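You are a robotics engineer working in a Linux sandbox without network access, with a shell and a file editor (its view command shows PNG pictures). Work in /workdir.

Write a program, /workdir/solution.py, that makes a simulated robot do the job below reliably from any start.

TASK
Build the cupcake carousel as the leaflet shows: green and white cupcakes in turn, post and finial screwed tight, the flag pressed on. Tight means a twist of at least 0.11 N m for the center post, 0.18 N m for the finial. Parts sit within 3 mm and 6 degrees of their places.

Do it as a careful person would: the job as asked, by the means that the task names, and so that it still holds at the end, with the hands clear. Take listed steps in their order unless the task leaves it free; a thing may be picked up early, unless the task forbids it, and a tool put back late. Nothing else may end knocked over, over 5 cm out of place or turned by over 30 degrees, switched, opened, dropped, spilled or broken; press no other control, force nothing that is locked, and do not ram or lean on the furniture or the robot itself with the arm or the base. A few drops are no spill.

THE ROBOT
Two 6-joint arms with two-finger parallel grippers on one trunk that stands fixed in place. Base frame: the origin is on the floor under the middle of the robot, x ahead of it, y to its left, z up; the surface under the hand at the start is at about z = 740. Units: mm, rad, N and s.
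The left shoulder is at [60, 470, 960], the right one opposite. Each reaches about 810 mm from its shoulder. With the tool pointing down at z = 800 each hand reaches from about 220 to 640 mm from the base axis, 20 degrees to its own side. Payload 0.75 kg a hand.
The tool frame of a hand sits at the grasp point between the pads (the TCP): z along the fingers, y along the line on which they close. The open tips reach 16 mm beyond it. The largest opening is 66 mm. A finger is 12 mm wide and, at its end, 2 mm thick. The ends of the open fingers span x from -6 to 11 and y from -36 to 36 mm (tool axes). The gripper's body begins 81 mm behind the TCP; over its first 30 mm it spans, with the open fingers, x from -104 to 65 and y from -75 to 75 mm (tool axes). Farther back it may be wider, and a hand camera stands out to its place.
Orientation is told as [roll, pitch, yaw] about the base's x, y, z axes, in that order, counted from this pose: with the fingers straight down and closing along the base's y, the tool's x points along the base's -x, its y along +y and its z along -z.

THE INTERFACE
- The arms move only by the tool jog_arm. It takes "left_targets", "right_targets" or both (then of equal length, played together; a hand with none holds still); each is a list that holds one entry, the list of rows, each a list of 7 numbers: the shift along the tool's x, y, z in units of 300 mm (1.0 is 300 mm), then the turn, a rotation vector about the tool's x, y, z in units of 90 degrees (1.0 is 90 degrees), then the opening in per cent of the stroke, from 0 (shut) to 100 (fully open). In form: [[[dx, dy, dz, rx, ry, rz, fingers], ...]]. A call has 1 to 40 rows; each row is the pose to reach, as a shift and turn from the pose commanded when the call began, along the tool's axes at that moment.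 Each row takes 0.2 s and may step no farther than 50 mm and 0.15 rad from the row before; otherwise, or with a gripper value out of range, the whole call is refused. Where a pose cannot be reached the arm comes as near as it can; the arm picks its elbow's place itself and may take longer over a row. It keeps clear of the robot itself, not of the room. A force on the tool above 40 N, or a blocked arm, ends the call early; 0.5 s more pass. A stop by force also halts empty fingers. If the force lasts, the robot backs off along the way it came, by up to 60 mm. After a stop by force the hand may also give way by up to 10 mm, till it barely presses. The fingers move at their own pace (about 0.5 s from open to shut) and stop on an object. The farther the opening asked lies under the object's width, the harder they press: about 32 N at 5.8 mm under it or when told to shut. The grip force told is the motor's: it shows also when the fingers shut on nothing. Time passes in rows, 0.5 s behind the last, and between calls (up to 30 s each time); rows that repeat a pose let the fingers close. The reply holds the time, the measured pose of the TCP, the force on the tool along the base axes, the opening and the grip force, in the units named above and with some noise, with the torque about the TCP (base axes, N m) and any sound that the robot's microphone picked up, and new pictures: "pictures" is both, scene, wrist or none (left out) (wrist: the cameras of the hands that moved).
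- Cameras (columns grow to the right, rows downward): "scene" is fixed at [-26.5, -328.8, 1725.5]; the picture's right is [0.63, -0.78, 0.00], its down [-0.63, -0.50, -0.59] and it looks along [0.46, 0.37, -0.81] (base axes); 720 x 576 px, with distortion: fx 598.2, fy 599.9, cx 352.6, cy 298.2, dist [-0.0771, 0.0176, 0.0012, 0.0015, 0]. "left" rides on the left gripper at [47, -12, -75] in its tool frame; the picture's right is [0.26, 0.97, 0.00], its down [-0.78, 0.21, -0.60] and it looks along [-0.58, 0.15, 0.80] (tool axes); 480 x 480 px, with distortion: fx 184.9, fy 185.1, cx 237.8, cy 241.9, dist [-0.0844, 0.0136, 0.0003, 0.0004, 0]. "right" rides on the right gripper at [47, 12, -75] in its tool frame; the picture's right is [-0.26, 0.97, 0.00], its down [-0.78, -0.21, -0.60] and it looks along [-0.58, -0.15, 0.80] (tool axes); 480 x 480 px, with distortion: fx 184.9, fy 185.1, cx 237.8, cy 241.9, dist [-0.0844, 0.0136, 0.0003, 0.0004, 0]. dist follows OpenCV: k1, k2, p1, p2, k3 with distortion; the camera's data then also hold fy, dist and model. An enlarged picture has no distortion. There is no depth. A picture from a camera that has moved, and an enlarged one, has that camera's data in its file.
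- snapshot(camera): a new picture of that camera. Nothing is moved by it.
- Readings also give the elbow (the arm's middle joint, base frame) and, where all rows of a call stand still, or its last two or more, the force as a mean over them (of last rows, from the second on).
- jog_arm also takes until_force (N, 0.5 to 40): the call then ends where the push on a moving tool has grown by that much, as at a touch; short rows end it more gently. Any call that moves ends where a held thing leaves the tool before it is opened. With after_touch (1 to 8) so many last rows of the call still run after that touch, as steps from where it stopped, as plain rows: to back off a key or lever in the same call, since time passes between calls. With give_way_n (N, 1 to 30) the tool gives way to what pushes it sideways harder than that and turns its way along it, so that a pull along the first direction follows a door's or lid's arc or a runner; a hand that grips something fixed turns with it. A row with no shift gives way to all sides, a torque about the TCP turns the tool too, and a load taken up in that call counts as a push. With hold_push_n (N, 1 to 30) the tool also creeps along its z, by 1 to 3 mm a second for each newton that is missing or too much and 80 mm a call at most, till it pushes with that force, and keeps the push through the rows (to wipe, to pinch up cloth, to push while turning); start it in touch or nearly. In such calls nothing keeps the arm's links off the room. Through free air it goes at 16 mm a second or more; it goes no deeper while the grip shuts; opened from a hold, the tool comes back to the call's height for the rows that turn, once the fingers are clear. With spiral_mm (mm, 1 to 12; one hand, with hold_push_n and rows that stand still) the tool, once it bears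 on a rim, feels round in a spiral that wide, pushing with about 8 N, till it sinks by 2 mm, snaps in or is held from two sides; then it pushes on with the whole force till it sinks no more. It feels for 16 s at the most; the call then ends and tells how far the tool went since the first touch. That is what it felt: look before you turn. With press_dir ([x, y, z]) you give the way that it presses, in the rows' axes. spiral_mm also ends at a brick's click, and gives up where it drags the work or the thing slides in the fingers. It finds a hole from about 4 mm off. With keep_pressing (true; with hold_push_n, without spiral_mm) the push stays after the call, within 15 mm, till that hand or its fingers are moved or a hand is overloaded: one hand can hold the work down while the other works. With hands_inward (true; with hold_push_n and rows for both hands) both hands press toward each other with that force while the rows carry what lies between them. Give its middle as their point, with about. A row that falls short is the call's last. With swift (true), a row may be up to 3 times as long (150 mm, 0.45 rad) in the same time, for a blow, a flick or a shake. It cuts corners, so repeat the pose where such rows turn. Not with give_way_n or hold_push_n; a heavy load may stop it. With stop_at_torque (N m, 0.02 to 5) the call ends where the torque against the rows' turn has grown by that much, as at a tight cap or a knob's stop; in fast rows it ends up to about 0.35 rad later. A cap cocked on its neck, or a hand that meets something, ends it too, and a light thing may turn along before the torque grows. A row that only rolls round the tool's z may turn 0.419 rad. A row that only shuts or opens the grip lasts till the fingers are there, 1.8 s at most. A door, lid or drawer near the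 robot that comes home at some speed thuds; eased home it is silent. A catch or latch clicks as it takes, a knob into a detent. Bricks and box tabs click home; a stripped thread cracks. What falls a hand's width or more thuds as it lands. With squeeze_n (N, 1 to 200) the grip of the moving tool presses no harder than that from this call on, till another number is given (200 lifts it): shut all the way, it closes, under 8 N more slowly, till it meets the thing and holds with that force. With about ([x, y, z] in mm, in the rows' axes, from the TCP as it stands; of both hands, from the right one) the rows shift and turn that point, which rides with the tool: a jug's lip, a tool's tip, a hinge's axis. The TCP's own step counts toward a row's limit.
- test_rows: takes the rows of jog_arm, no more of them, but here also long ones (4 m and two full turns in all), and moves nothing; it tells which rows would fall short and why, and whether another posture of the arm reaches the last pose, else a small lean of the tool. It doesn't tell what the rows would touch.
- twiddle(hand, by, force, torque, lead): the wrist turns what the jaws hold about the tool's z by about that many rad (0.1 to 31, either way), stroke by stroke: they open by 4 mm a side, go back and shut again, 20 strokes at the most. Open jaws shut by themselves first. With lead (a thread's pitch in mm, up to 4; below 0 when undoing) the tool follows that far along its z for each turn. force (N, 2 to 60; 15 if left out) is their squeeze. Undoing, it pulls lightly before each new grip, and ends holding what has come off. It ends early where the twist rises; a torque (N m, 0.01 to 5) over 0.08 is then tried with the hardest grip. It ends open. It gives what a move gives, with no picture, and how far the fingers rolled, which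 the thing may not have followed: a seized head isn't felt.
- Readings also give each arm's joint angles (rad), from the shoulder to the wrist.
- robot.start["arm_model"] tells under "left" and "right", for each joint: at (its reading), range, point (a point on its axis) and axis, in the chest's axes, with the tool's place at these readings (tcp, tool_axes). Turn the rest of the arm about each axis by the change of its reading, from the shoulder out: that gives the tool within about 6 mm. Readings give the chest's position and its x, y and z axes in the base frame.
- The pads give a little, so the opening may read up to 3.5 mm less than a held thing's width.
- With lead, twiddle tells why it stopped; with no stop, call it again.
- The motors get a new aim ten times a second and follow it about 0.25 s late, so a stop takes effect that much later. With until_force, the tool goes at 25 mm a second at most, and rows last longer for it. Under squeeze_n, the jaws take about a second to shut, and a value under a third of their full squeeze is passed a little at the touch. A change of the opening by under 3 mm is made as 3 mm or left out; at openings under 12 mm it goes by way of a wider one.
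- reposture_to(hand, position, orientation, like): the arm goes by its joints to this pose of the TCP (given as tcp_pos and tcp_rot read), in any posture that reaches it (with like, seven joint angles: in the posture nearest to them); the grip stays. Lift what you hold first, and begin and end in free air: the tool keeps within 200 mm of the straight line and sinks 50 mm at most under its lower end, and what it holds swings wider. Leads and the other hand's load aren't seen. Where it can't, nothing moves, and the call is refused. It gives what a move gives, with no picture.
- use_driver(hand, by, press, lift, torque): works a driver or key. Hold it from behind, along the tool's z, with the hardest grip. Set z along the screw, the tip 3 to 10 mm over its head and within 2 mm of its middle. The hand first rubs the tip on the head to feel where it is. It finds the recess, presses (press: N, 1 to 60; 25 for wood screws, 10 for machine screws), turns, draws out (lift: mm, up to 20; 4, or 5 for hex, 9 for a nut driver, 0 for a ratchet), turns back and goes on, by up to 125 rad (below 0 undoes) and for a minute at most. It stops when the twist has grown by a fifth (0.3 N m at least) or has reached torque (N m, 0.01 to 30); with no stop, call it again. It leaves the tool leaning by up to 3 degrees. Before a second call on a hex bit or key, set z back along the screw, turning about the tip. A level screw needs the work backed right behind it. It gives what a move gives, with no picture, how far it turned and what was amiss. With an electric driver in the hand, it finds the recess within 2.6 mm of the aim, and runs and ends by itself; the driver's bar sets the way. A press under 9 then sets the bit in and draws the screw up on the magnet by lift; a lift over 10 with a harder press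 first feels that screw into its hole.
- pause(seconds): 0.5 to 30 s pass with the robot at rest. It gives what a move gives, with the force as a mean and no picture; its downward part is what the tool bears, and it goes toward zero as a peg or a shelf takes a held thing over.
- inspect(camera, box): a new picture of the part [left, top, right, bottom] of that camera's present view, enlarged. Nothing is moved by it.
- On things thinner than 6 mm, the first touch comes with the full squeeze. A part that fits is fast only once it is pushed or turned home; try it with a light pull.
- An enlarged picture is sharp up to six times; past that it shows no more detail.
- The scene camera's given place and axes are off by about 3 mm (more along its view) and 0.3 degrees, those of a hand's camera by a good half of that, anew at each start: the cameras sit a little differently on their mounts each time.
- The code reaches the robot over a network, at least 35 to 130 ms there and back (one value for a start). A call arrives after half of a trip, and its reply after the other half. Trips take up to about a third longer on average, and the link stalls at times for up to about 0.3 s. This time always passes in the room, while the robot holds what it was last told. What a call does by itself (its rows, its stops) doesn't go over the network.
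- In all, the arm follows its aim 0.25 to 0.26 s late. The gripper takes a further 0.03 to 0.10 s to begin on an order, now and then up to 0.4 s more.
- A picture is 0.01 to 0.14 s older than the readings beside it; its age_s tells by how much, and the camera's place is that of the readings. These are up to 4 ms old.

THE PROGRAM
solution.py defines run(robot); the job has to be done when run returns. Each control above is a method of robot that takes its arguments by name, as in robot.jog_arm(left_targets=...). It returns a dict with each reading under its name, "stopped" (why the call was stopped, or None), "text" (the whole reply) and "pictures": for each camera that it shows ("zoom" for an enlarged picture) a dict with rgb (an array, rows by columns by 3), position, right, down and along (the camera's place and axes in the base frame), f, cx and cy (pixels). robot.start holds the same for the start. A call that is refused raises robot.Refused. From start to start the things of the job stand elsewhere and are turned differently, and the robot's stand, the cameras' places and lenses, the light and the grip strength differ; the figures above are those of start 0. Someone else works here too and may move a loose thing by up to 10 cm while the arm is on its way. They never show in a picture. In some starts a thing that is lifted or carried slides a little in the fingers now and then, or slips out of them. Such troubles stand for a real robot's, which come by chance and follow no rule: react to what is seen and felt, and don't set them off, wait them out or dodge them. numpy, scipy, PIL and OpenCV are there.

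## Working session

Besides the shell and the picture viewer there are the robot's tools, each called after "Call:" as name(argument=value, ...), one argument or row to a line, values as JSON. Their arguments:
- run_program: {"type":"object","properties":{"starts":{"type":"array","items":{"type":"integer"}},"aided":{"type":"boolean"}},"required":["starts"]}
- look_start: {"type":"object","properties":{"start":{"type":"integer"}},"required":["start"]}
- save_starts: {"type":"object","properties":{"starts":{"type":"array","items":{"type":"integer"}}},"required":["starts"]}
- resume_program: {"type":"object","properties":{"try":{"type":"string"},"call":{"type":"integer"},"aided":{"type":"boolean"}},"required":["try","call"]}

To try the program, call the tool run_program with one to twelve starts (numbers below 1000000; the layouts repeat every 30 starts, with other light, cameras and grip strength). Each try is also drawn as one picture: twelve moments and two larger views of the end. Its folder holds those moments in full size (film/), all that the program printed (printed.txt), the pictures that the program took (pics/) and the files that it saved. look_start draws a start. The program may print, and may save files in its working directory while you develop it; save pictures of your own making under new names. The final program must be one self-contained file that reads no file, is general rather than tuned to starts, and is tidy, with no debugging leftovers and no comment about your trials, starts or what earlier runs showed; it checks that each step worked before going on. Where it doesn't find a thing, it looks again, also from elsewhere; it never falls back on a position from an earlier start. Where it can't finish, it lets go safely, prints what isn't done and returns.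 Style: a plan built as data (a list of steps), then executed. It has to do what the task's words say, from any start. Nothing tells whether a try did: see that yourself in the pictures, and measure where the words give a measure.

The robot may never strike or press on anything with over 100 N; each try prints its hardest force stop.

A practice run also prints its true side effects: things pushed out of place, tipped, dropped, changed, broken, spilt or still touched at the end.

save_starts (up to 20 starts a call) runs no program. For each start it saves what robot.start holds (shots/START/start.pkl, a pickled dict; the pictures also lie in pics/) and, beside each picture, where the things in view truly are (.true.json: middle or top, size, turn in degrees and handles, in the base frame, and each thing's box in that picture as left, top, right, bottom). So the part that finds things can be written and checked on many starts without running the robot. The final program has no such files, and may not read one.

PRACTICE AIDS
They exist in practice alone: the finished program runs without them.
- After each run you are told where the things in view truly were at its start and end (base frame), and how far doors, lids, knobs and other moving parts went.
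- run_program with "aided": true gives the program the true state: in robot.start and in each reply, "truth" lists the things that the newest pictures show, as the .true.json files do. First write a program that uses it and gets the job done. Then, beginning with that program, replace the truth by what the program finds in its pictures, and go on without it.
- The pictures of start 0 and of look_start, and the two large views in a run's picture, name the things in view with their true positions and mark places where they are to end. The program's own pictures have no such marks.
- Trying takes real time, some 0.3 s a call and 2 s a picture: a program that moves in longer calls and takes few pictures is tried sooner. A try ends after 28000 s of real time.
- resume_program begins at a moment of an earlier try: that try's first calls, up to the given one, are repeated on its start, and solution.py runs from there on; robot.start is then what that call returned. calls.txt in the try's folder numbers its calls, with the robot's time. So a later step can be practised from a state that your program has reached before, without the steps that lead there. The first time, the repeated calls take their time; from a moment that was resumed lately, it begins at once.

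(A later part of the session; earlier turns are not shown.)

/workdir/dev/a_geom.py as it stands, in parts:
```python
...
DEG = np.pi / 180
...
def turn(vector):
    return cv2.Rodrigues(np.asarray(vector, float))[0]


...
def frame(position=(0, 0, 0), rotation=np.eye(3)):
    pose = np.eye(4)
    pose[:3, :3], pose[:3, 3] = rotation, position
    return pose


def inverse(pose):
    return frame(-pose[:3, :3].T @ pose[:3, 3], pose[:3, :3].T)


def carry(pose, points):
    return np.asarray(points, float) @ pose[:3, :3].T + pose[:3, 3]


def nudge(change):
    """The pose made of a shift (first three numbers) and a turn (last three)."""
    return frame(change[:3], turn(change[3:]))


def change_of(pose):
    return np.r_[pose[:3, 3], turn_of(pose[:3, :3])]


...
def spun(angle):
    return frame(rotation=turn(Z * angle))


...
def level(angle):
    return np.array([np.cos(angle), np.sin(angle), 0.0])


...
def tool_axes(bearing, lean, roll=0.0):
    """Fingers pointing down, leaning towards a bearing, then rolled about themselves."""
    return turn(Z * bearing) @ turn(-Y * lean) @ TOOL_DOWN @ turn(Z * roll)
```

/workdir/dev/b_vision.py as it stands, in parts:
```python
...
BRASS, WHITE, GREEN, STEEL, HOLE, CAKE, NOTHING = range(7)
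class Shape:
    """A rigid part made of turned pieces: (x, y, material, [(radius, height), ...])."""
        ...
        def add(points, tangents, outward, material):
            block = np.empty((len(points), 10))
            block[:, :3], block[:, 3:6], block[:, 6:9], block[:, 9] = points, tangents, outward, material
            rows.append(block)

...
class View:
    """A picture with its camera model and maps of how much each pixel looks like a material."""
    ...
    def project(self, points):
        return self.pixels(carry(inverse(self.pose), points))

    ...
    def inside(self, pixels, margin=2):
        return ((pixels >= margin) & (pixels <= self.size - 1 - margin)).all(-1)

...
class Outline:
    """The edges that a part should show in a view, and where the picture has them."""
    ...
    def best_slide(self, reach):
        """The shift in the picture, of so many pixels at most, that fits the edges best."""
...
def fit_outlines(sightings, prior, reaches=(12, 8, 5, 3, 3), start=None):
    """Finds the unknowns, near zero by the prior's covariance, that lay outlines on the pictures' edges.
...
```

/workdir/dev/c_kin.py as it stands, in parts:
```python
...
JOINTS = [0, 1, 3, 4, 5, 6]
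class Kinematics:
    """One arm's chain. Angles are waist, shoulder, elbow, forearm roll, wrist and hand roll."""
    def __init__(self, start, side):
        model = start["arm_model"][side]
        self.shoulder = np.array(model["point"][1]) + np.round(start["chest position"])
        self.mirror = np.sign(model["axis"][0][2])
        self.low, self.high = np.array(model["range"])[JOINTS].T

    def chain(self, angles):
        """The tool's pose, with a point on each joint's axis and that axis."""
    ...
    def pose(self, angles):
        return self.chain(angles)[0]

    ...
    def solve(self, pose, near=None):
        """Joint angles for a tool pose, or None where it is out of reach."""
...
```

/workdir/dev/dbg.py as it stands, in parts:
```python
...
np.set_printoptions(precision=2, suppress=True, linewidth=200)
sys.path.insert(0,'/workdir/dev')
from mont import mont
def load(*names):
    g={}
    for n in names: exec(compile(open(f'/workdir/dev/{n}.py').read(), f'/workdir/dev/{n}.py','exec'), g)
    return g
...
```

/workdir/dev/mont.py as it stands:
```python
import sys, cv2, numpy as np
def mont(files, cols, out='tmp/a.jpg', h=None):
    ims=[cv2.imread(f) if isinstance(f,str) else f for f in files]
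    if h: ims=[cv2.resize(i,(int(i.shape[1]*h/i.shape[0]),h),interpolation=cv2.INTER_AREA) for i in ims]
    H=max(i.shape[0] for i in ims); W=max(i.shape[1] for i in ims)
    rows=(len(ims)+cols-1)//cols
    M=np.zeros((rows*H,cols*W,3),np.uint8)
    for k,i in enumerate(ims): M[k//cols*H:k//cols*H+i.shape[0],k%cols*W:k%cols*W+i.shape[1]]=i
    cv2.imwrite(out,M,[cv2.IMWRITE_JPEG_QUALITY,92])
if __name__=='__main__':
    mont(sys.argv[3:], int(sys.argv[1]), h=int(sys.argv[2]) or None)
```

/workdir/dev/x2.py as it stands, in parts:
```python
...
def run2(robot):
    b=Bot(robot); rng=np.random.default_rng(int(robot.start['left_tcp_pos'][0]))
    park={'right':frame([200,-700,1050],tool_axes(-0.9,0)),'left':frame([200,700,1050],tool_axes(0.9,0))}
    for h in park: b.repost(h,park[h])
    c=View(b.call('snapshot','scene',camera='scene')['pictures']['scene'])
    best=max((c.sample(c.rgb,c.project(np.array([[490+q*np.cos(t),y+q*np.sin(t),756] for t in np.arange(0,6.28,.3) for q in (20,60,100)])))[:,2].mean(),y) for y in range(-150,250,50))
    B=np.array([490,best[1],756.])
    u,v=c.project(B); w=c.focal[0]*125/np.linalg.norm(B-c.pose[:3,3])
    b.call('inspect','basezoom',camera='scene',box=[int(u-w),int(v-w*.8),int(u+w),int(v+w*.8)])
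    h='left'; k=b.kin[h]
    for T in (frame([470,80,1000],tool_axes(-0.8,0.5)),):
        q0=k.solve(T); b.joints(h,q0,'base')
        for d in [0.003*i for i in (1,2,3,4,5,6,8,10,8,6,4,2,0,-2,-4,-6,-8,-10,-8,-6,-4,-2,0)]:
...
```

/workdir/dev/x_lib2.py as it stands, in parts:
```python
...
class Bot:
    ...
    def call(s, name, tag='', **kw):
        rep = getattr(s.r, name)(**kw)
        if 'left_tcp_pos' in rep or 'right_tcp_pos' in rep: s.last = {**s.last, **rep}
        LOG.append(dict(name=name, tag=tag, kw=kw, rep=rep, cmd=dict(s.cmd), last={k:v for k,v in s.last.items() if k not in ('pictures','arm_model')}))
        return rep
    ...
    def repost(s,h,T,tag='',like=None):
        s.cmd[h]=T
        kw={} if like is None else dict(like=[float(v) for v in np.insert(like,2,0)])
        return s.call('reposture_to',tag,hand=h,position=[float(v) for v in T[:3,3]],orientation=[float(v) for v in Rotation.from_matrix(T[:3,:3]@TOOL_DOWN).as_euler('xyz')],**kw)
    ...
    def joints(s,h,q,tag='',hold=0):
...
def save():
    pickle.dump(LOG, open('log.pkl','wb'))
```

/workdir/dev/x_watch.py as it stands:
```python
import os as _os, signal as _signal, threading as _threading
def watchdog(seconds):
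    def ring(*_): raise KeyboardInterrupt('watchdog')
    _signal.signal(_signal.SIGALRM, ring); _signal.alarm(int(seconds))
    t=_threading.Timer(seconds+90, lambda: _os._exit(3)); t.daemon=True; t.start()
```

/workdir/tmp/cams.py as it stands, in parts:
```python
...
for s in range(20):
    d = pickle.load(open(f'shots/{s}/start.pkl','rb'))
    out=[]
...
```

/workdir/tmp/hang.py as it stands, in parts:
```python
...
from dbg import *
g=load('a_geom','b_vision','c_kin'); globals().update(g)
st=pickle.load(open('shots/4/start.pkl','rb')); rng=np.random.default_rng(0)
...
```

```bash
cd /workdir; cat > dev/d_parts.py <<'EOF'

# ---------------------------------------------------------------- the parts

TABLE, DECK = 740.0, 756.0
SOCKETS = [100.0 * level(k * 60 * DEG) for k in range(6)]
RINGS = [67.0 * level((k + 0.5) * 60 * DEG) for k in range(6)]

BASE = Shape(
    [(0, 0, WHITE, [(0, -15), (114.6, -15), (114.6, -1.5), (113.1, 0), (0, 0)])]
    + [(x, y, BRASS, [(17, 0), (19.1, 0), (22.85, 8.1), (20.45, 8.1), (17, 0), (19.1, 0)]) for x, y, _ in RINGS]
    + [(x, y, BRASS, [(0, 0), (7.65, 0), (7.65, 17.6), (6.95, 18.3), (0, 18.3)]) for x, y, _ in SOCKETS])
EOF
cat > tmp/cal.py <<'EOF'
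import sys; sys.path.insert(0,'/workdir/dev')
from dbg import *
g=load('a_geom','b_vision','c_kin','d_parts'); globals().update(g)
def ac(v,Wk,sh,r=45):
    P=inverse(v.pose)@Wk
    o=Outline(v,sh,P); s=o.best_slide(r); 
    P=frame(rotation=turn([-s[1]/v.focal[0],s[0]/v.focal[0],0]))@P
    f=fit_outlines([(v,sh,lambda x:nudge(x)@P,[])],[8,8,8,.05,.05,.05],reaches=(16,12,8,5,3,3))
    return nudge(f.values)@P,f
out={}
for s,by,run in ((4,50,'006'),(11,100,'006'),(7,150,'005')):
    st=pickle.load(open(f'shots/{s}/start.pkl','rb'))
    files=sorted(glob.glob(f'runs/{run}_start{s}/pics/*zoom.json'))
    def V(f):
        c=json.load(open(f)); c['rgb']=cv2.imread(f[:-4]+'png')[...,::-1]; return View(c)
    v=V(files[0]); P,f=ac(v,frame([490,by,756])@spun(30*DEG),BASE); W=v.pose@P; print(s,change_of(W),f.matched)
    W=frame([490,by,756])@spun(30*DEG)
    rows=[]
    L=pickle.load(open(f'runs/{run}_start{s}/log.pkl','rb')) if run=='006' else None
    mounts={h:inverse(Kinematics(st,h).pose(np.array(st['arm_model'][h]['at'])[JOINTS]))@View(st['pictures'][h]).pose for h in ('left','right')}
    h='left'
    for i,fn in enumerate(files[1:]):
        v=V(fn)
        if L: h=[l['tag'][4:] for l in L if l['tag'].startswith('cal_')][i]
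        elif i>=32: h='right'
        k=Kinematics(st,h); q=k.solve(v.pose@inverse(mounts[h]))
        t=time.time(); P,f=ac(v,W,BASE)
        true=W@inverse(P)@inverse(mounts[h]); qt=k.solve(true,q)
        if qt is None or q is None: continue
        rows.append((h,q,true,f.matched[0],np.sqrt(np.diag(f.spread))))
        if s==4: print(h[0],q,(qt-q)*1000,'%.2f'%f.matched[0], change_of(inverse(k.pose(q))@true)*[1,1,1,57.3,57.3,57.3],'%.1f'%(time.time()-t))
    out[s]=rows
pickle.dump(out,open('tmp/cal.pkl','wb'))
EOF
export OMP_NUM_THREADS=1; time timeout 500 python3 tmp/cal.py
```

```text
4 [491.88  50.95 757.83   0.     0.     0.52] [0.9420880686073442]
l [ 1.06  0.44  1.38 -0.48  1.06  0.22] [ 22.36  -3.53  32.82 -25.68 -25.79  34.74] 0.91 [  2.67 -10.67   1.72  -0.49  -0.71   0.54] 0.1
l [0.74 0.3  1.54 0.15 1.06 0.85] [ 22.59  -2.44  18.52 -15.55 -25.24  19.31] 0.82 [ 6.95 -2.86  4.87 -0.08 -0.64  0.47] 0.1
l [ 0.89  0.39  1.3  -0.32  1.08 -0.93] [ 15.11 -14.25  42.74 -19.15 -30.08  21.78] 0.83 [-3.56 -7.49  1.65 -0.61  0.05  0.51] 0.1
l [ 0.84  0.51  1.24 -0.07  1.01  0.2 ] [ 21.73 -11.1   40.64 -23.67 -37.29  25.46] 0.91 [ 5.91 -8.09  3.71 -0.46 -0.66  0.55] 0.1
l [ 0.8   0.51  1.25 -0.06  1.01  0.2 ] [ 21.24 -11.21  39.95 -21.99 -37.95  23.74] 0.93 [ 5.56 -7.96  3.63 -0.42 -0.72  0.56] 0.1
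l [ 0.87  0.51  1.23 -0.06  1.02  0.2 ] [ 22.   -10.09  37.93 -23.15 -35.26  24.56] 0.92 [ 5.54 -8.22  3.72 -0.48 -0.63  0.57] 0.1
l [ 0.88  0.29  1.5  -0.05  0.93  0.73] [ 23.14  -1.75  20.32 -22.25 -24.78  25.5 ] 0.89 [ 7.32 -5.25  3.57 -0.02 -0.61  0.57] 0.1
l [ 1.01  0.52  1.2  -0.39  1.09  2.21] [ 16.31   3.83   9.4  -18.07 -14.8   18.35] 0.91 [ 7.29  2.83  1.41  0.71 -0.09  0.52] 0.1
l [ 0.74  0.36  1.53 -0.06  0.91  1.07] [ 20.22  -1.48  19.92 -18.69 -25.65  21.34] 0.91 [ 7.77 -2.32  3.5   0.24 -0.58  0.59] 0.1
l [ 0.97  0.8   0.53 -0.36  1.68  0.86] [ 20.51 -25.45  70.98 -13.07 -44.45  29.87] 0.91 [ 8.53 -6.03  2.31 -0.03 -0.84  0.23] 0.1
l [ 0.94  0.8   0.52 -0.37  1.68  0.83] [ 20.41 -29.    77.73 -13.75 -47.59  31.6 ] 0.92 [ 8.37 -6.    2.08 -0.05 -0.89  0.23] 0.1
l [ 1.    0.81  0.51 -0.35  1.68  0.84] [ 19.5  -23.44  66.91 -12.31 -42.21  28.45] 0.89 [ 8.   -6.17  2.39 -0.05 -0.77  0.22] 0.1
l [ 1.11  0.53  1.25 -0.76  1.22 -0.13] [ 18.29  -7.92  37.07 -18.63 -18.79  31.52] 0.82 [-1.52 -9.79 -1.53 -0.6  -0.53  0.43] 0.1
l [ 0.99  0.53  1.25 -0.32  1.01  0.6 ] [ 22.99  -1.94  28.01 -26.96 -26.47  32.22] 0.90 [ 6.76 -8.74  2.64 -0.2  -0.78  0.58] 0.1
l [0.6  0.48 1.24 0.23 1.2  0.3 ] [ 18.46 -11.47  33.76 -12.42 -31.75   9.19] 0.91 [ 5.78 -4.19  5.22 -0.41 -0.48  0.48] 0.1
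l [ 0.92  0.68  0.9  -0.38  1.1   2.12] [ 15.16   2.3   11.66 -19.11 -13.76  15.86] 0.83 [ 7.07  3.09  1.36  0.58 -0.2   0.59] 0.1
l [ 0.91  0.71  0.9  -0.35  1.1   2.12] [ 14.97   0.84  14.57 -20.07 -16.99  17.36] 0.82 [ 6.76  3.16  1.57  0.67 -0.22  0.54] 0.1
l [ 0.92  0.71  0.89 -0.39  1.1   2.11] [ 15.43  -0.25  17.28 -20.52 -17.84  18.51] 0.82 [ 7.12  3.3   1.27  0.67 -0.21  0.56] 0.1
l [ 0.65  0.14  1.73  0.43  0.89 -0.79] [ 20.98 -16.14  40.82 -11.11 -39.64   8.34] 0.92 [ 4.1  -7.83  4.49 -0.69 -0.03  0.53] 0.1
l [ 0.97  0.17  1.69 -0.52  0.7   2.35] [ 17.92   3.86   5.42 -23.26  -8.16  23.33] 0.90 [7.29 2.58 0.16 0.49 0.23 0.63] 0.1
l [ 0.79  0.41  1.21 -0.02  1.22 -0.74] [ 16.14 -17.27  45.44 -13.97 -33.07  13.25] 0.91 [-0.3  -8.02  3.57 -0.54  0.07  0.45] 0.1
l [ 1.12  0.67  0.86 -0.49  1.49  0.23] [ 20.69 -13.86  49.36 -14.77 -31.01  30.19] 0.90 [  3.54 -10.43   1.08  -0.48  -0.68   0.35] 0.1
l [ 1.12  0.67  0.87 -0.5   1.47  0.2 ] [ 20.55 -12.02  46.8  -15.34 -29.55  31.32] 0.91 [  3.03 -10.62   1.15  -0.51  -0.65   0.28] 0.1
l [ 1.12  0.69  0.87 -0.5   1.5   0.23] [ 20.8  -11.31  45.98 -15.38 -29.1   31.39] 0.90 [  3.26 -10.55   1.26  -0.56  -0.66   0.28] 0.1
r [ 0.72  0.66  0.96  0.49  1.34 -0.09] [  2.29 -24.29  56.65  10.8  -37.67 -60.43] 0.80 [ 4.54  0.79  3.1  -0.34 -0.51 -2.57] 0.1
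r [0.53 0.9  0.58 0.73 1.45 0.34] [ -1.59 -31.09  68.05  15.43 -32.76 -73.09] 0.88 [ 2.58 -0.82  0.66 -0.75 -0.15 -2.59] 0.1
r [0.78 0.91 0.58 0.15 1.23 1.19] [ -0.61 -27.1   63.57  15.61 -36.85 -59.54] 0.93 [ 3.03 -3.19  1.85 -0.33  0.62 -2.76] 0.1
r [ 0.93  0.81  0.68 -0.09  1.45 -0.81] [  3.84 -34.04  79.15   9.06 -49.96 -42.33] 0.94 [-0.08  6.58  3.47 -0.17 -0.64 -2.78] 0.1
r [ 0.93  0.8   0.68 -0.08  1.47 -0.77] [  4.42 -35.27  81.5    9.15 -50.5  -41.95] 0.94 [ 0.19  6.92  3.57 -0.23 -0.61 -2.77] 0.1
r [ 0.93  0.83  0.68 -0.11  1.44 -0.82] [  3.38 -31.96  75.48   9.74 -47.28 -41.95] 0.93 [-0.15  6.5   3.53 -0.23 -0.63 -2.75] 0.1
r [ 0.84  0.85  0.58 -0.11  1.58  0.21] [  2.24 -35.48  81.75  11.09 -48.75 -43.65] 0.79 [ 4.69  3.07  3.75 -0.68 -0.05 -2.91] 0.1
r [ 0.97  0.58  1.11 -0.13  1.12 -0.94] [  5.09 -18.01  48.26   6.21 -34.13 -39.05] 0.92 [-0.84  7.42  2.88 -0.07 -0.57 -2.54] 0.1
r [ 0.8   0.8   0.66  0.1   1.58 -2.27] [  0.27 -42.43  93.87  14.71 -57.63 -54.01] 0.93 [-5.37  2.21  4.02  0.84 -0.38 -2.78] 0.1
r [ 1.18  0.81  0.71 -0.75  1.11  2.64] [  1.23 -13.69  34.84   8.6  -11.23 -39.11] 0.70 [-0.35 -6.22  0.37  0.82  0.25 -2.8 ] 0.1
r [ 1.18  0.81  0.71 -0.76  1.1   2.64] [  1.28 -14.27  35.25   8.28 -11.31 -38.25] 0.68 [-0.41 -6.04  0.15  0.81  0.25 -2.75] 0.1
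r [ 1.19  0.81  0.72 -0.73  1.09  2.62] [  1.97 -13.78  35.66   6.79 -11.84 -37.24] 0.70 [-0.14 -6.37  0.25  0.76  0.24 -2.77] 0.1
r [ 0.65  0.73  0.95  0.55  1.   -2.61] [ -1.08 -20.53  52.52  24.69 -32.88 -66.06] 0.79 [-3.51  3.25  0.93  0.71  0.03 -2.14] 0.1
r [ 0.79  0.53  1.12  0.04  1.03 -0.14] [  1.86 -17.97  44.69  11.15 -30.73 -50.23] 0.91 [ 5.14  3.39  1.77 -0.51 -0.31 -2.57] 0.1
r [ 0.93  0.63  1.01 -0.23  1.21  2.26] [ -0.34 -15.89  42.97  11.93 -27.   -45.  ] 0.96 [-0.41 -6.15  3.1   0.44  0.62 -2.64] 0.1
r [0.81 0.85 0.43 0.12 1.79 0.62] [  2.94 -43.85  96.7    9.92 -53.22 -54.35] 0.86 [ 4.45  1.14  3.79 -0.54  0.34 -3.04] 0.1
r [0.82 0.86 0.41 0.13 1.81 0.61] [  2.1  -51.22 111.23  10.38 -61.05 -56.5 ] 0.87 [ 4.45  0.76  3.8  -0.61  0.31 -3.03] 0.1
r [0.78 0.84 0.42 0.11 1.78 0.62] [  1.25 -46.82 102.55  11.59 -54.95 -55.87] 0.88 [ 4.44  0.38  3.63 -0.59  0.43 -3.03] 0.1
r [0.79 0.89 0.61 0.4  1.25 0.82] [  1.82 -27.1   63.07  13.6  -36.96 -60.71] 0.82 [ 3.66 -1.88  2.06 -0.48  0.23 -2.54] 0.1
r [ 0.79  0.91  0.51  0.5   1.52 -0.03] [  2.45 -47.88 104.06  12.74 -57.39 -74.29] 0.83 [ 4.01  2.08  3.05 -0.61 -0.45 -2.77] 0.1
r [ 0.79  0.51  1.19  0.49  0.97 -2.54] [ -1.14 -18.41  50.59  27.82 -35.52 -68.58] 0.93 [-4.01  3.98  1.83  0.89 -0.03 -2.23] 0.1
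r [ 0.96  0.78  0.73 -0.21  1.41 -0.76] [  3.36 -29.64  71.7    9.63 -44.88 -38.54] 0.91 [-0.07  7.04  3.5  -0.31 -0.65 -2.76] 0.1
r [ 0.98  0.82  0.72 -0.21  1.4  -0.72] [  4.09 -29.22  71.3    8.23 -44.42 -37.6 ] 0.93 [ 0.08  7.15  3.51 -0.29 -0.57 -2.77] 0.1
r [ 0.96  0.81  0.73 -0.22  1.42 -0.79] [  3.5  -28.36  68.78   9.33 -42.61 -38.46] 0.92 [-0.47  6.91  3.43 -0.28 -0.62 -2.8 ] 0.1
11 [486.    90.17 752.8   -0.01   0.01   0.52] [0.06297967386040809]
7 [490.46 146.24 765.51   0.     0.     0.52] [0.9126888902491926]
real	0m11.254s
user	0m10.972s
sys	0m0.430s
```

```bash
cd /workdir; sed -i 's/(11,100,.006.)/(11,50,"006")/; s/if s==4: print/if 0: print/' tmp/cal.py; OMP_NUM_THREADS=1 timeout 300 python3 tmp/cal.py; cat > tmp/cal2.py <<'EOF'
import sys; sys.path.insert(0,'/workdir/dev')
from dbg import *
from scipy.optimize import least_squares
g=load('a_geom','b_vision','c_kin','d_parts'); globals().update(g)
D=pickle.load(open('tmp/cal.pkl','rb'))
def grav(k,q):
    T,pts,ax=k.chain(q)
    w=pts[4]; e=pts[2]; s=pts[1]
    masses=[(0.8,s+(e-s)*.7,1),(0.32,e+(w-e)*.35,2),(0.41,e+(w-e)*.85,3),(0.11,carry(T,[0,0,-150]),4),(0.6,carry(T,[-12,0,-95]),5)]
    return np.array([sum(np.cross(p-pts[j],-Z*m*9.81)@ax[j] for m,p,l in masses if l>=j) for j in range(6)])/1000
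for s,rows in D.items():
  st=pickle.load(open(f'shots/{s}/start.pkl','rb'))
  for h in ('left','right'):
    R=[r for r in rows if r[0]==h and r[3]>0.6]
    if len(R)<10: continue
    k=Kinematics(st,h); G=[grav(k,r[1]) for r in R]
    for name,mask in (('off+mount',[1,1,0,0,0]),('+base',[1,1,1,0,0]),('+flex',[1,1,0,1,0]),('+flex+base',[1,1,1,1,0]),('+gain',[1,1,0,1,1]),('all',[1,1,1,1,1])):
        sig=np.r_[np.ones(6)*.03*mask[0],np.array([2,2,2,.003,.003,.003])*mask[1],np.array([2,2,2,.003,.003,.003])*mask[2],np.ones(6)*.01*mask[3],np.ones(6)*.01*mask[4]]+1e-9
        def res(x,raw=False):
            p=x*sig; out=[]
            for r,gq in zip(R,G):
                T=frame([490,50,756])@nudge(p[12:18])@frame([-490,-50,-756])@k.pose(r[1]+p[:6]+p[18:24]*gq+p[24:]*r[1])@nudge(p[6:12])
                e=change_of(inverse(T)@r[2]); out.append(e)
            out=np.array(out)
            if raw: return out
            return np.r_[(out/[.5,.5,.5,.002,.002,.002]).ravel(),x]
        x=least_squares(res,np.zeros(30),max_nfev=8).x; p=x*sig
        print(s,h,'%-11s'%name,res(x,True).std(0)*[1,1,1,57.3,57.3,57.3], 'off',(p[:6]*1000).round(),'mount',(p[6:12]*[1,1,1,57,57,57]).round(1),'base',(p[12:18]*[1,1,1,57,57,57]).round(1),'flex',(p[18:24]*1000).round(1),'gain',(p[24:]*1000).round())
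EOF
OMP_NUM_THREADS=1 timeout 500 python3 tmp/cal2.py
```

```text
4 [491.88  50.95 757.83   0.     0.     0.52] [0.9420880686073442]
11 [479.87  39.24 767.63  -0.    -0.     0.53] [0.2704962564996653]
7 [490.46 146.24 765.51   0.     0.     0.52] [0.9126888902491926]
4 left off+mount   [1.15 1.08 0.49 0.22 0.21 0.15] off [ 15.  -4.  20. -13. -15.  13.] mount [ 1.8 -2.5  1.1  0.  -0.2 -0. ] base [0. 0. 0. 0. 0. 0.] flex [0. 0. 0. 0. 0. 0.] gain [0. 0. 0. 0. 0. 0.]
4 left +base       [0.23 0.26 0.21 0.06 0.07 0.03] off [ 8.  8. -4. -8. -9.  1.] mount [ 1.3 -2.5  0.5 -0.  -0.  -0. ] base [-4.2  1.5 -1.9  0.  -0.2  0.1] flex [ 0. -0.  0.  0.  0.  0.] gain [0. 0. 0. 0. 0. 0.]
4 left +flex       [0.95 0.81 0.47 0.21 0.15 0.08] off [ 16. -23.  17. -18.  -9.  16.] mount [ 1.2 -2.5  2.4  0.1 -0.2 -0. ] base [-0. -0. -0.  0.  0.  0.] flex [  0.    2.    1.8  14.1 -28.4  -8.5] gain [0. 0. 0. 0. 0. 0.]
4 left +flex+base  [0.24 0.25 0.2  0.06 0.06 0.03] off [ 8.  5. -8. -9. -8.  2.] mount [ 1.3 -2.5  0.6 -0.  -0.1 -0. ] base [-3.8  1.2 -1.6 -0.  -0.2  0.1] flex [-0.   0.3  1.5  2.1 -4.1 -2.2] gain [0. 0. 0. 0. 0. 0.]
4 left +gain       [0.69 0.63 0.51 0.2  0.17 0.11] off [ 11. -18.  24. -18.  -7.  16.] mount [ 1.1 -2.6  3.4  0.1 -0.2 -0. ] base [ 0.  0. -0. -0. -0.  0.] flex [ -0.    1.3   3.4  19.2 -23.8 -16.3] gain [ 6. -6. -9.  4. -2.  0.]
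4 left all         [0.23 0.25 0.18 0.06 0.06 0.03] off [  8.   4. -10.  -9. -10.   2.] mount [ 1.3 -2.5  0.6 -0.  -0.1 -0. ] base [-3.9  1.3 -1.5 -0.  -0.2  0.1] flex [ 0.   0.5  1.3  3.7 -2.1 -0.2] gain [-0.  1.  2.  1.  2. -0.]
4 right off+mount   [0.88 1.29 0.77 0.22 0.2  0.31] off [  1. -20.  41.  13. -19. -49.] mount [ 0.1  0.2  2.3  0.2 -0.2 -0. ] base [ 0.  0. -0.  0. -0.  0.] flex [ 0. -0. -0.  0.  0.  0.] gain [0. 0. 0. 0. 0. 0.]
4 right +base       [0.29 0.33 0.25 0.07 0.06 0.07] off [ -3.   1.   8.  15.  -8. -54.] mount [-0.3  0.8  0.4  0.2 -0.  -0. ] base [-3.2 -1.5 -0.7  0.1 -0.2 -0.1] flex [ 0. -0. -0.  0.  0.  0.] gain [0. 0. 0. 0. 0. 0.]
4 right +flex       [0.82 1.2  0.76 0.26 0.21 0.27] off [  1. -28.  69.  13. -20. -50.] mount [-0.   0.3  2.7  0.1 -0.2 -0. ] base [-0. -0. -0. -0.  0.  0.] flex [-0.   0.8 -7.4  7.   5.9 -6.8] gain [0. 0. 0. 0. 0. 0.]
4 right +flex+base  [0.28 0.31 0.23 0.07 0.07 0.07] off [ -3.   7.  13.  15.  -8. -54.] mount [-0.3  0.8  0.4  0.2 -0.  -0. ] base [-3.3 -1.7 -0.6  0.1 -0.2 -0.1] flex [-0.  -0.6 -1.6  0.1  1.  -4.6] gain [0. 0. 0. 0. 0. 0.]
4 right +gain       [0.68 1.   0.57 0.25 0.2  0.3 ] off [ -6. -17.  38.  13. -17. -49.] mount [-0.3  0.4  4.   0.1 -0.2 -0. ] base [-0.  0.  0. -0. -0. -0.] flex [ -0.   -0.1   4.8  10.7   5.6 -28.2] gain [  8. -10. -14.   3.  -2.   2.]
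4 right all         [0.24 0.29 0.19 0.07 0.07 0.06] off [ -6.   0.  12.  15.  -7. -54.] mount [-0.4  0.8  1.   0.2 -0.  -0. ] base [-2.8 -1.2 -1.4  0.1 -0.2 -0.1] flex [ 0.  -0.2 -0.5  4.3  3.6  1.2] gain [ 4. -1. -1.  2.  1. -0.]
7 left off+mount   [1.07 1.6  1.14 0.17 0.12 0.31] off [ 10. -26.  43.   4. -44.  78.] mount [ 0.3  0.9  2.1 -0.1 -0.  -0. ] base [0. 0. 0. 0. 0. 0.] flex [0. 0. 0. 0. 0. 0.] gain [0. 0. 0. 0. 0. 0.]
7 left +base       [0.29 0.35 0.19 0.07 0.09 0.05] off [  9.  -1.  -2.  -1. -26.  75.] mount [-0.4  1.1  0.7 -0.1 -0.  -0. ] base [-8.   2.8 -3.8 -0.3  0.3  0.3] flex [ 0. -0.  0.  0.  0.  0.] gain [0. 0. 0. 0. 0. 0.]
7 left +flex       [0.99 1.29 0.56 0.25 0.16 0.17] off [ 10. -44.  46.   4. -42.  79.] mount [-0.1  1.   3.4 -0.1 -0.1 -0. ] base [ 0. -0. -0. -0.  0. -0.] flex [ -0.    2.3  -0.6  18.9   5.7 -34.3] gain [0. 0. 0. 0. 0. 0.]
7 left +flex+base  [0.33 0.36 0.19 0.06 0.08 0.04] off [  9.  -2.  -3.  -1. -26.  75.] mount [-0.4  1.   1.2 -0.1 -0.  -0. ] base [-7.4  2.3 -2.  -0.3  0.1  0.3] flex [ 0.   0.2  0.9  6.3  1.  -5.2] gain [0. 0. 0. 0. 0. 0.]
7 left +gain       [0.66 0.85 0.71 0.24 0.17 0.2 ] off [  3. -41.  59.   4. -23.  79.] mount [-0.1  1.2  4.4 -0.1 -0.  -0. ] base [ 0. -0.  0.  0. -0. -0.] flex [ -0.    1.9   0.8  -2.   -5.2 -43.1] gain [ 11.  -7. -12. -10. -14.   1.]
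7 left all         [0.33 0.35 0.19 0.07 0.08 0.04] off [ 10.  -1.  -6.  -1. -27.  75.] mount [-0.4  1.1  1.  -0.1 -0.  -0. ] base [-7.6  2.5 -1.6 -0.3  0.1  0.3] flex [ 0.   0.4  1.2  1.7 -0.  -2.6] gain [-2. -2.  1. -3.  0. -0.]
7 right off+mount   [1.33 2.48 0.92 0.56 0.41 0.27] off [ 18.   5.   9. -16. -42.   5.] mount [ 2.2  0.9 -5.   0.3 -0.6  0. ] base [0. 0. 0. 0. 0. 0.] flex [0. 0. 0. 0. 0. 0.] gain [0. 0. 0. 0. 0. 0.]
7 right +base       [0.22 0.17 0.14 0.03 0.05 0.04] off [  8.  11. -13.  -7. -32. -11.] mount [-0.4  0.  -1.4  0.1 -0.2 -0. ] base [-7.3 -2.4 -1.8  0.2 -0.4 -0.3] flex [-0.  0. -0.  0.  0.  0.] gain [0. 0. 0. 0. 0. 0.]
7 right +flex       [1.24 2.38 0.47 0.5  0.41 0.3 ] off [ 18.  16.  95. -15. -45.   5.] mount [ 2.4  0.5 -7.1  0.4 -0.6  0. ] base [-0. -0.  0. -0. -0.  0.] flex [  0.   -0.6 -24.2 -16.5   5.3 -30.2] gain [0. 0. 0. 0. 0. 0.]
7 right +flex+base  [0.22 0.17 0.13 0.04 0.05 0.03] off [  8.  13.  -8.  -7. -33. -11.] mount [-0.3  0.  -1.7  0.1 -0.2 -0. ] base [-7.4 -2.5 -2.   0.2 -0.4 -0.3] flex [-0.  -0.1 -1.4 -3.1  1.  -0.6] gain [0. 0. 0. 0. 0. 0.]
7 right +gain       [0.91 2.15 0.64 0.45 0.37 0.31] off [ 40.  77.  92. -16. -23.   5.] mount [ 1.9  1.5 -9.4  0.2 -0.5  0. ] base [ 0.  0. -0. -0.  0. -0.] flex [  0.   -5.9 -13.6   1.  -13.8 -23.3] gain [-22. -18. -37.   6. -24.  -2.]
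7 right all         [0.21 0.15 0.12 0.03 0.05 0.02] off [  5.  10.  -4.  -7. -27. -10.] mount [-0.4  0.1 -1.3  0.1 -0.2 -0. ] base [-6.9 -2.2 -2.6  0.2 -0.4 -0.3] flex [-0.   0.3 -0.6 -0.4 -1.3  0. ] gain [ 4. -5. -5.  2. -4. -0.]
```

```bash
cd /workdir; cat > dev/x3.py <<'EOF'
def run(robot):
    watchdog(330)
    try: run2(robot)
    finally: save()
def run2(robot):
    t0=time.time()
    b=Bot(robot); rng=np.random.default_rng(int(robot.start['left_tcp_pos'][0]))
    park={'right':frame([200,-700,1050],tool_axes(-0.9,0)),'left':frame([200,700,1050],tool_axes(0.9,0))}
    for h in park: b.repost(h,park[h])
    r=b.call('snapshot','scene',camera='scene'); c=View(r['pictures']['scene']); seen=set()
    for t in r['truth']:
        items=[(t['name'],np.array(t['centre']),max(t['size'])*.62)]
        if t['name']=='center post':
            items+=[('flag',np.array(t['centre'])*[1,1,0]+[0,0,775]+140*level(t['yaw']*DEG),55),('posttop',np.array(t['centre'])+[0,0,70],40)]
        for n,p,w in items:
            if (n,2) in seen: continue
            seen.add((n,2) if (n,1) in seen else (n,1))
            u,v=c.project(p); w=max(c.focal[0]*w/np.linalg.norm(p-c.pose[:3,3]),44)
            if c.inside(np.array([u,v]),5): b.call('inspect',n,camera='scene',box=[int(max(u-w*1.2,0)),int(max(v-w,0)),int(min(u+w*1.2,720)),int(min(v+w,576))])
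    print('t',time.time()-t0)
    h='left'; k=b.kin[h]
    q0=k.solve(frame([470,80,1000],tool_axes(-0.8,0.5))); b.joints(h,q0,'base')
    mode=int(robot.start['left_tcp_pos'][0])%3
    sc=np.array([1,1,1,2,2,2])
    for i in range(3): b.call('pause','pause',seconds=.5)
    if robot.start['left_tcp_pos'][1]<295:
        for d in [0.0015*i for i in list(range(1,21))+list(range(19,-10,-1))]:
            b.joints(h,q0+d*sc,'ramp',hold=4)
    elif robot.start['left_tcp_pos'][1]<320:
        for i in range(14):
            q=q0+rng.normal(size=6)*0.015*sc
            b.joints(h,q,'rand')
            for j in range(3): b.call('pause','pause',seconds=.5)
    else:
        for i in range(10):
            q=q0+rng.normal(size=6)*0.01
            b.rows(h,[k.pose(q+a*np.array([.5,1.2,-.6,1,1,1])*0.02) for a in (1,-.9,.8,-.7,.6,-.5,.4,-.3,.2,-.1,0)],'dither')
            b.call('pause','pause',seconds=1)
        for i in range(12):
            qa=q; q=q+np.array([.02,.035,-.02,.03,.03,.03])*(1 if i<6 else -1)*.5
            b.rows(h,[k.pose(qa+(q-qa)*a) for a in np.linspace(.1,1,10)],'slow')
            b.call('pause','pause',seconds=1)
    print('t',time.time()-t0)
EOF
cat dev/a_geom.py dev/b_vision.py dev/c_kin.py dev/x_watch.py dev/x_lib2.py dev/x3.py > solution.py
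```

```text
(no output)
```

Call:
run_program(
  starts=[8,12,6],
  aided=true,
)

```text
start 8: the program ran to its end; ended at 97 s after 66 calls; force stops 0; side effects: none; picture: runs/007_start8/film.png
truly, at the start (base frame, mm): mirror drum middle [345.0, -446.0, 800.0], turned 106.0 degrees; mini cupcake middle [535.0, 276.0, 766.0], turned 123.0 degrees; mini cupcake middle [398.0, 422.0, 766.0], turned -18.0 degrees; mini cupcake middle [509.0, 468.0, 766.0], turned -39.0 degrees; mini cupcake middle [380.0, 281.0, 766.0], turned -145.0 degrees; mini cupcake middle [596.0, 365.0, 766.0], turned 90.0 degrees; mini cupcake middle [455.0, 341.0, 766.0], turned 109.0 degrees; twisted pole middle [673.0, 346.0, 810.0], turned -91.0 degrees; twisted pole middle [672.0, 306.0, 810.0], turned -91.0 degrees; twisted pole middle [672.0, 266.0, 810.0], turned -91.0 degrees; twisted pole middle [671.0, 227.0, 810.0], turned -91.0 degrees; twisted pole middle [671.0, 187.0, 810.0], turned -91.0 degrees; twisted pole middle [670.0, 147.0, 810.0], turned -91.0 degrees; striped canopy middle [598.0, -270.0, 774.0], turned 83.0 degrees; center post middle [364.0, -181.0, 842.0], turned -72.0 degrees; finial middle [293.0, -204.0, 754.0], turned 59.0 degrees
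truly, at the end (base frame, mm): mirror drum middle [345.0, -446.0, 800.0], turned 106.0 degrees; mini cupcake middle [535.0, 276.0, 766.0], turned 123.0 degrees; mini cupcake middle [398.0, 422.0, 766.0], turned -18.0 degrees; mini cupcake middle [509.0, 468.0, 766.0], turned -39.0 degrees; mini cupcake middle [380.0, 281.0, 766.0], turned -145.0 degrees; mini cupcake middle [596.0, 365.0, 766.0], turned 90.0 degrees; mini cupcake middle [455.0, 341.0, 766.0], turned 109.0 degrees; twisted pole middle [673.0, 346.0, 810.0], turned -91.0 degrees; twisted pole middle [672.0, 306.0, 810.0], turned -91.0 degrees; twisted pole middle [672.0, 266.0, 810.0], turned -91.0 degrees; twisted pole middle [671.0, 227.0, 810.0], turned -91.0 degrees; twisted pole middle [671.0, 187.0, 810.0], turned -91.0 degrees; twisted pole middle [670.0, 147.0, 810.0], turned -91.0 degrees; striped canopy middle [598.0, -270.0, 774.0], turned 83.0 degrees; center post middle [364.0, -181.0, 842.0], turned -72.0 degrees; carousel deck middle [495.0, 50.0, 759.0], turned -90.0 degrees
t 15.382862567901611
t 95.93327975273132

start 12: the program ran to its end; ended at 73 s after 73 calls; force stops 0; side effects: none; picture: runs/007_start12/film.png
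truly, at the start (base frame, mm): mirror drum middle [418.0, -330.0, 800.0], turned 94.0 degrees; mini cupcake middle [340.0, -36.0, 766.0], turned 179.0 degrees; mini cupcake middle [401.0, 415.0, 766.0], turned -92.0 degrees; mini cupcake middle [700.0, 334.0, 766.0], turned -62.0 degrees; mini cupcake middle [315.0, 259.0, 766.0], turned -63.0 degrees; mini cupcake middle [404.0, 227.0, 766.0], turned -101.0 degrees; mini cupcake middle [392.0, 531.0, 766.0], turned 90.0 degrees; twisted pole middle [504.0, 392.0, 810.0], turned -62.0 degrees; twisted pole middle [523.0, 357.0, 810.0], turned -62.0 degrees; twisted pole middle [542.0, 322.0, 810.0], turned -62.0 degrees; twisted pole middle [561.0, 286.0, 810.0], turned -62.0 degrees; twisted pole middle [580.0, 251.0, 810.0], turned -62.0 degrees; twisted pole middle [599.0, 216.0, 810.0], turned -62.0 degrees; striped canopy middle [608.0, -286.0, 774.0], turned 81.0 degrees; center post middle [331.0, -118.0, 842.0], turned -80.0 degrees; finial middle [303.0, -415.0, 754.0], turned 109.0 degrees
truly, at the end (base frame, mm): mirror drum middle [418.0, -330.0, 800.0], turned 94.0 degrees; mini cupcake middle [340.0, -36.0, 766.0], turned 179.0 degrees; mini cupcake middle [401.0, 415.0, 766.0], turned -92.0 degrees; mini cupcake middle [700.0, 334.0, 766.0], turned -62.0 degrees; mini cupcake middle [315.0, 259.0, 766.0], turned -63.0 degrees; mini cupcake middle [404.0, 227.0, 766.0], turned -101.0 degrees; mini cupcake middle [392.0, 531.0, 766.0], turned 90.0 degrees; twisted pole middle [504.0, 392.0, 810.0], turned -62.0 degrees; twisted pole middle [523.0, 357.0, 810.0], turned -62.0 degrees; twisted pole middle [542.0, 322.0, 810.0], turned -62.0 degrees; twisted pole middle [561.0, 286.0, 810.0],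 turned -62.0 degrees; twisted pole middle [580.0, 251.0, 810.0], turned -62.0 degrees; twisted pole middle [599.0, 216.0, 810.0], turned -62.0 degrees; striped canopy middle [608.0, -286.0, 774.0], turned 81.0 degrees; center post middle [331.0, -118.0, 842.0], turned -80.0 degrees; finial middle [303.0, -415.0, 754.0], turned 109.0 degrees
t 15.153231143951416
t 80.06242418289185

start 6: the program ran to its end; ended at 113 s after 61 calls; force stops 0; side effects: none; picture: runs/007_start6/film.png
truly, at the start (base frame, mm): mirror drum middle [434.0, -328.0, 800.0], turned 68.0 degrees; mini cupcake middle [345.0, 312.0, 766.0], turned 157.0 degrees; mini cupcake middle [334.0, -36.0, 766.0], turned 169.0 degrees; mini cupcake middle [475.0, 396.0, 766.0], turned -72.0 degrees; mini cupcake middle [460.0, 216.0, 766.0], turned -22.0 degrees; mini cupcake middle [412.0, 320.0, 766.0], turned 22.0 degrees; mini cupcake middle [378.0, 424.0, 766.0], turned 171.0 degrees; twisted pole middle [638.0, 433.0, 810.0], turned -101.0 degrees; twisted pole middle [631.0, 393.0, 810.0], turned -101.0 degrees; twisted pole middle [624.0, 354.0, 810.0], turned -101.0 degrees; twisted pole middle [616.0, 315.0, 810.0], turned -101.0 degrees; twisted pole middle [609.0, 275.0, 810.0], turned -101.0 degrees; twisted pole middle [601.0, 236.0, 810.0], turned -101.0 degrees; striped canopy middle [637.0, -238.0, 774.0], turned -2.0 degrees; center post middle [352.0, -126.0, 842.0], turned -95.0 degrees; finial middle [416.0, -214.0, 754.0], turned 137.0 degrees
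truly, at the end (base frame, mm): mirror drum middle [434.0, -328.0, 800.0], turned 68.0 degrees; mini cupcake middle [345.0, 312.0, 766.0], turned 157.0 degrees; mini cupcake middle [334.0, -36.0, 766.0], turned 169.0 degrees; mini cupcake middle [475.0, 396.0, 766.0], turned -72.0 degrees; mini cupcake middle [460.0, 216.0, 766.0], turned -22.0 degrees; mini cupcake middle [412.0, 320.0, 766.0], turned 22.0 degrees; mini cupcake middle [378.0, 424.0, 766.0], turned 171.0 degrees; twisted pole middle [638.0, 433.0, 810.0], turned -101.0 degrees; twisted pole middle [631.0, 393.0, 810.0], turned -101.0 degrees; twisted pole middle [624.0, 354.0, 810.0], turned -101.0 degrees; twisted pole middle [616.0, 315.0, 810.0], turned -101.0 degrees; twisted pole middle [609.0, 275.0, 810.0], turned -101.0 degrees; twisted pole middle [601.0, 236.0, 810.0], turned -101.0 degrees; striped canopy middle [637.0, -238.0, 774.0], turned -2.0 degrees; center post middle [352.0, -126.0, 842.0], turned -95.0 degrees; finial middle [416.0, -214.0, 754.0], turned 137.0 degrees
t 16.858315467834473
t 105.61396408081055
```

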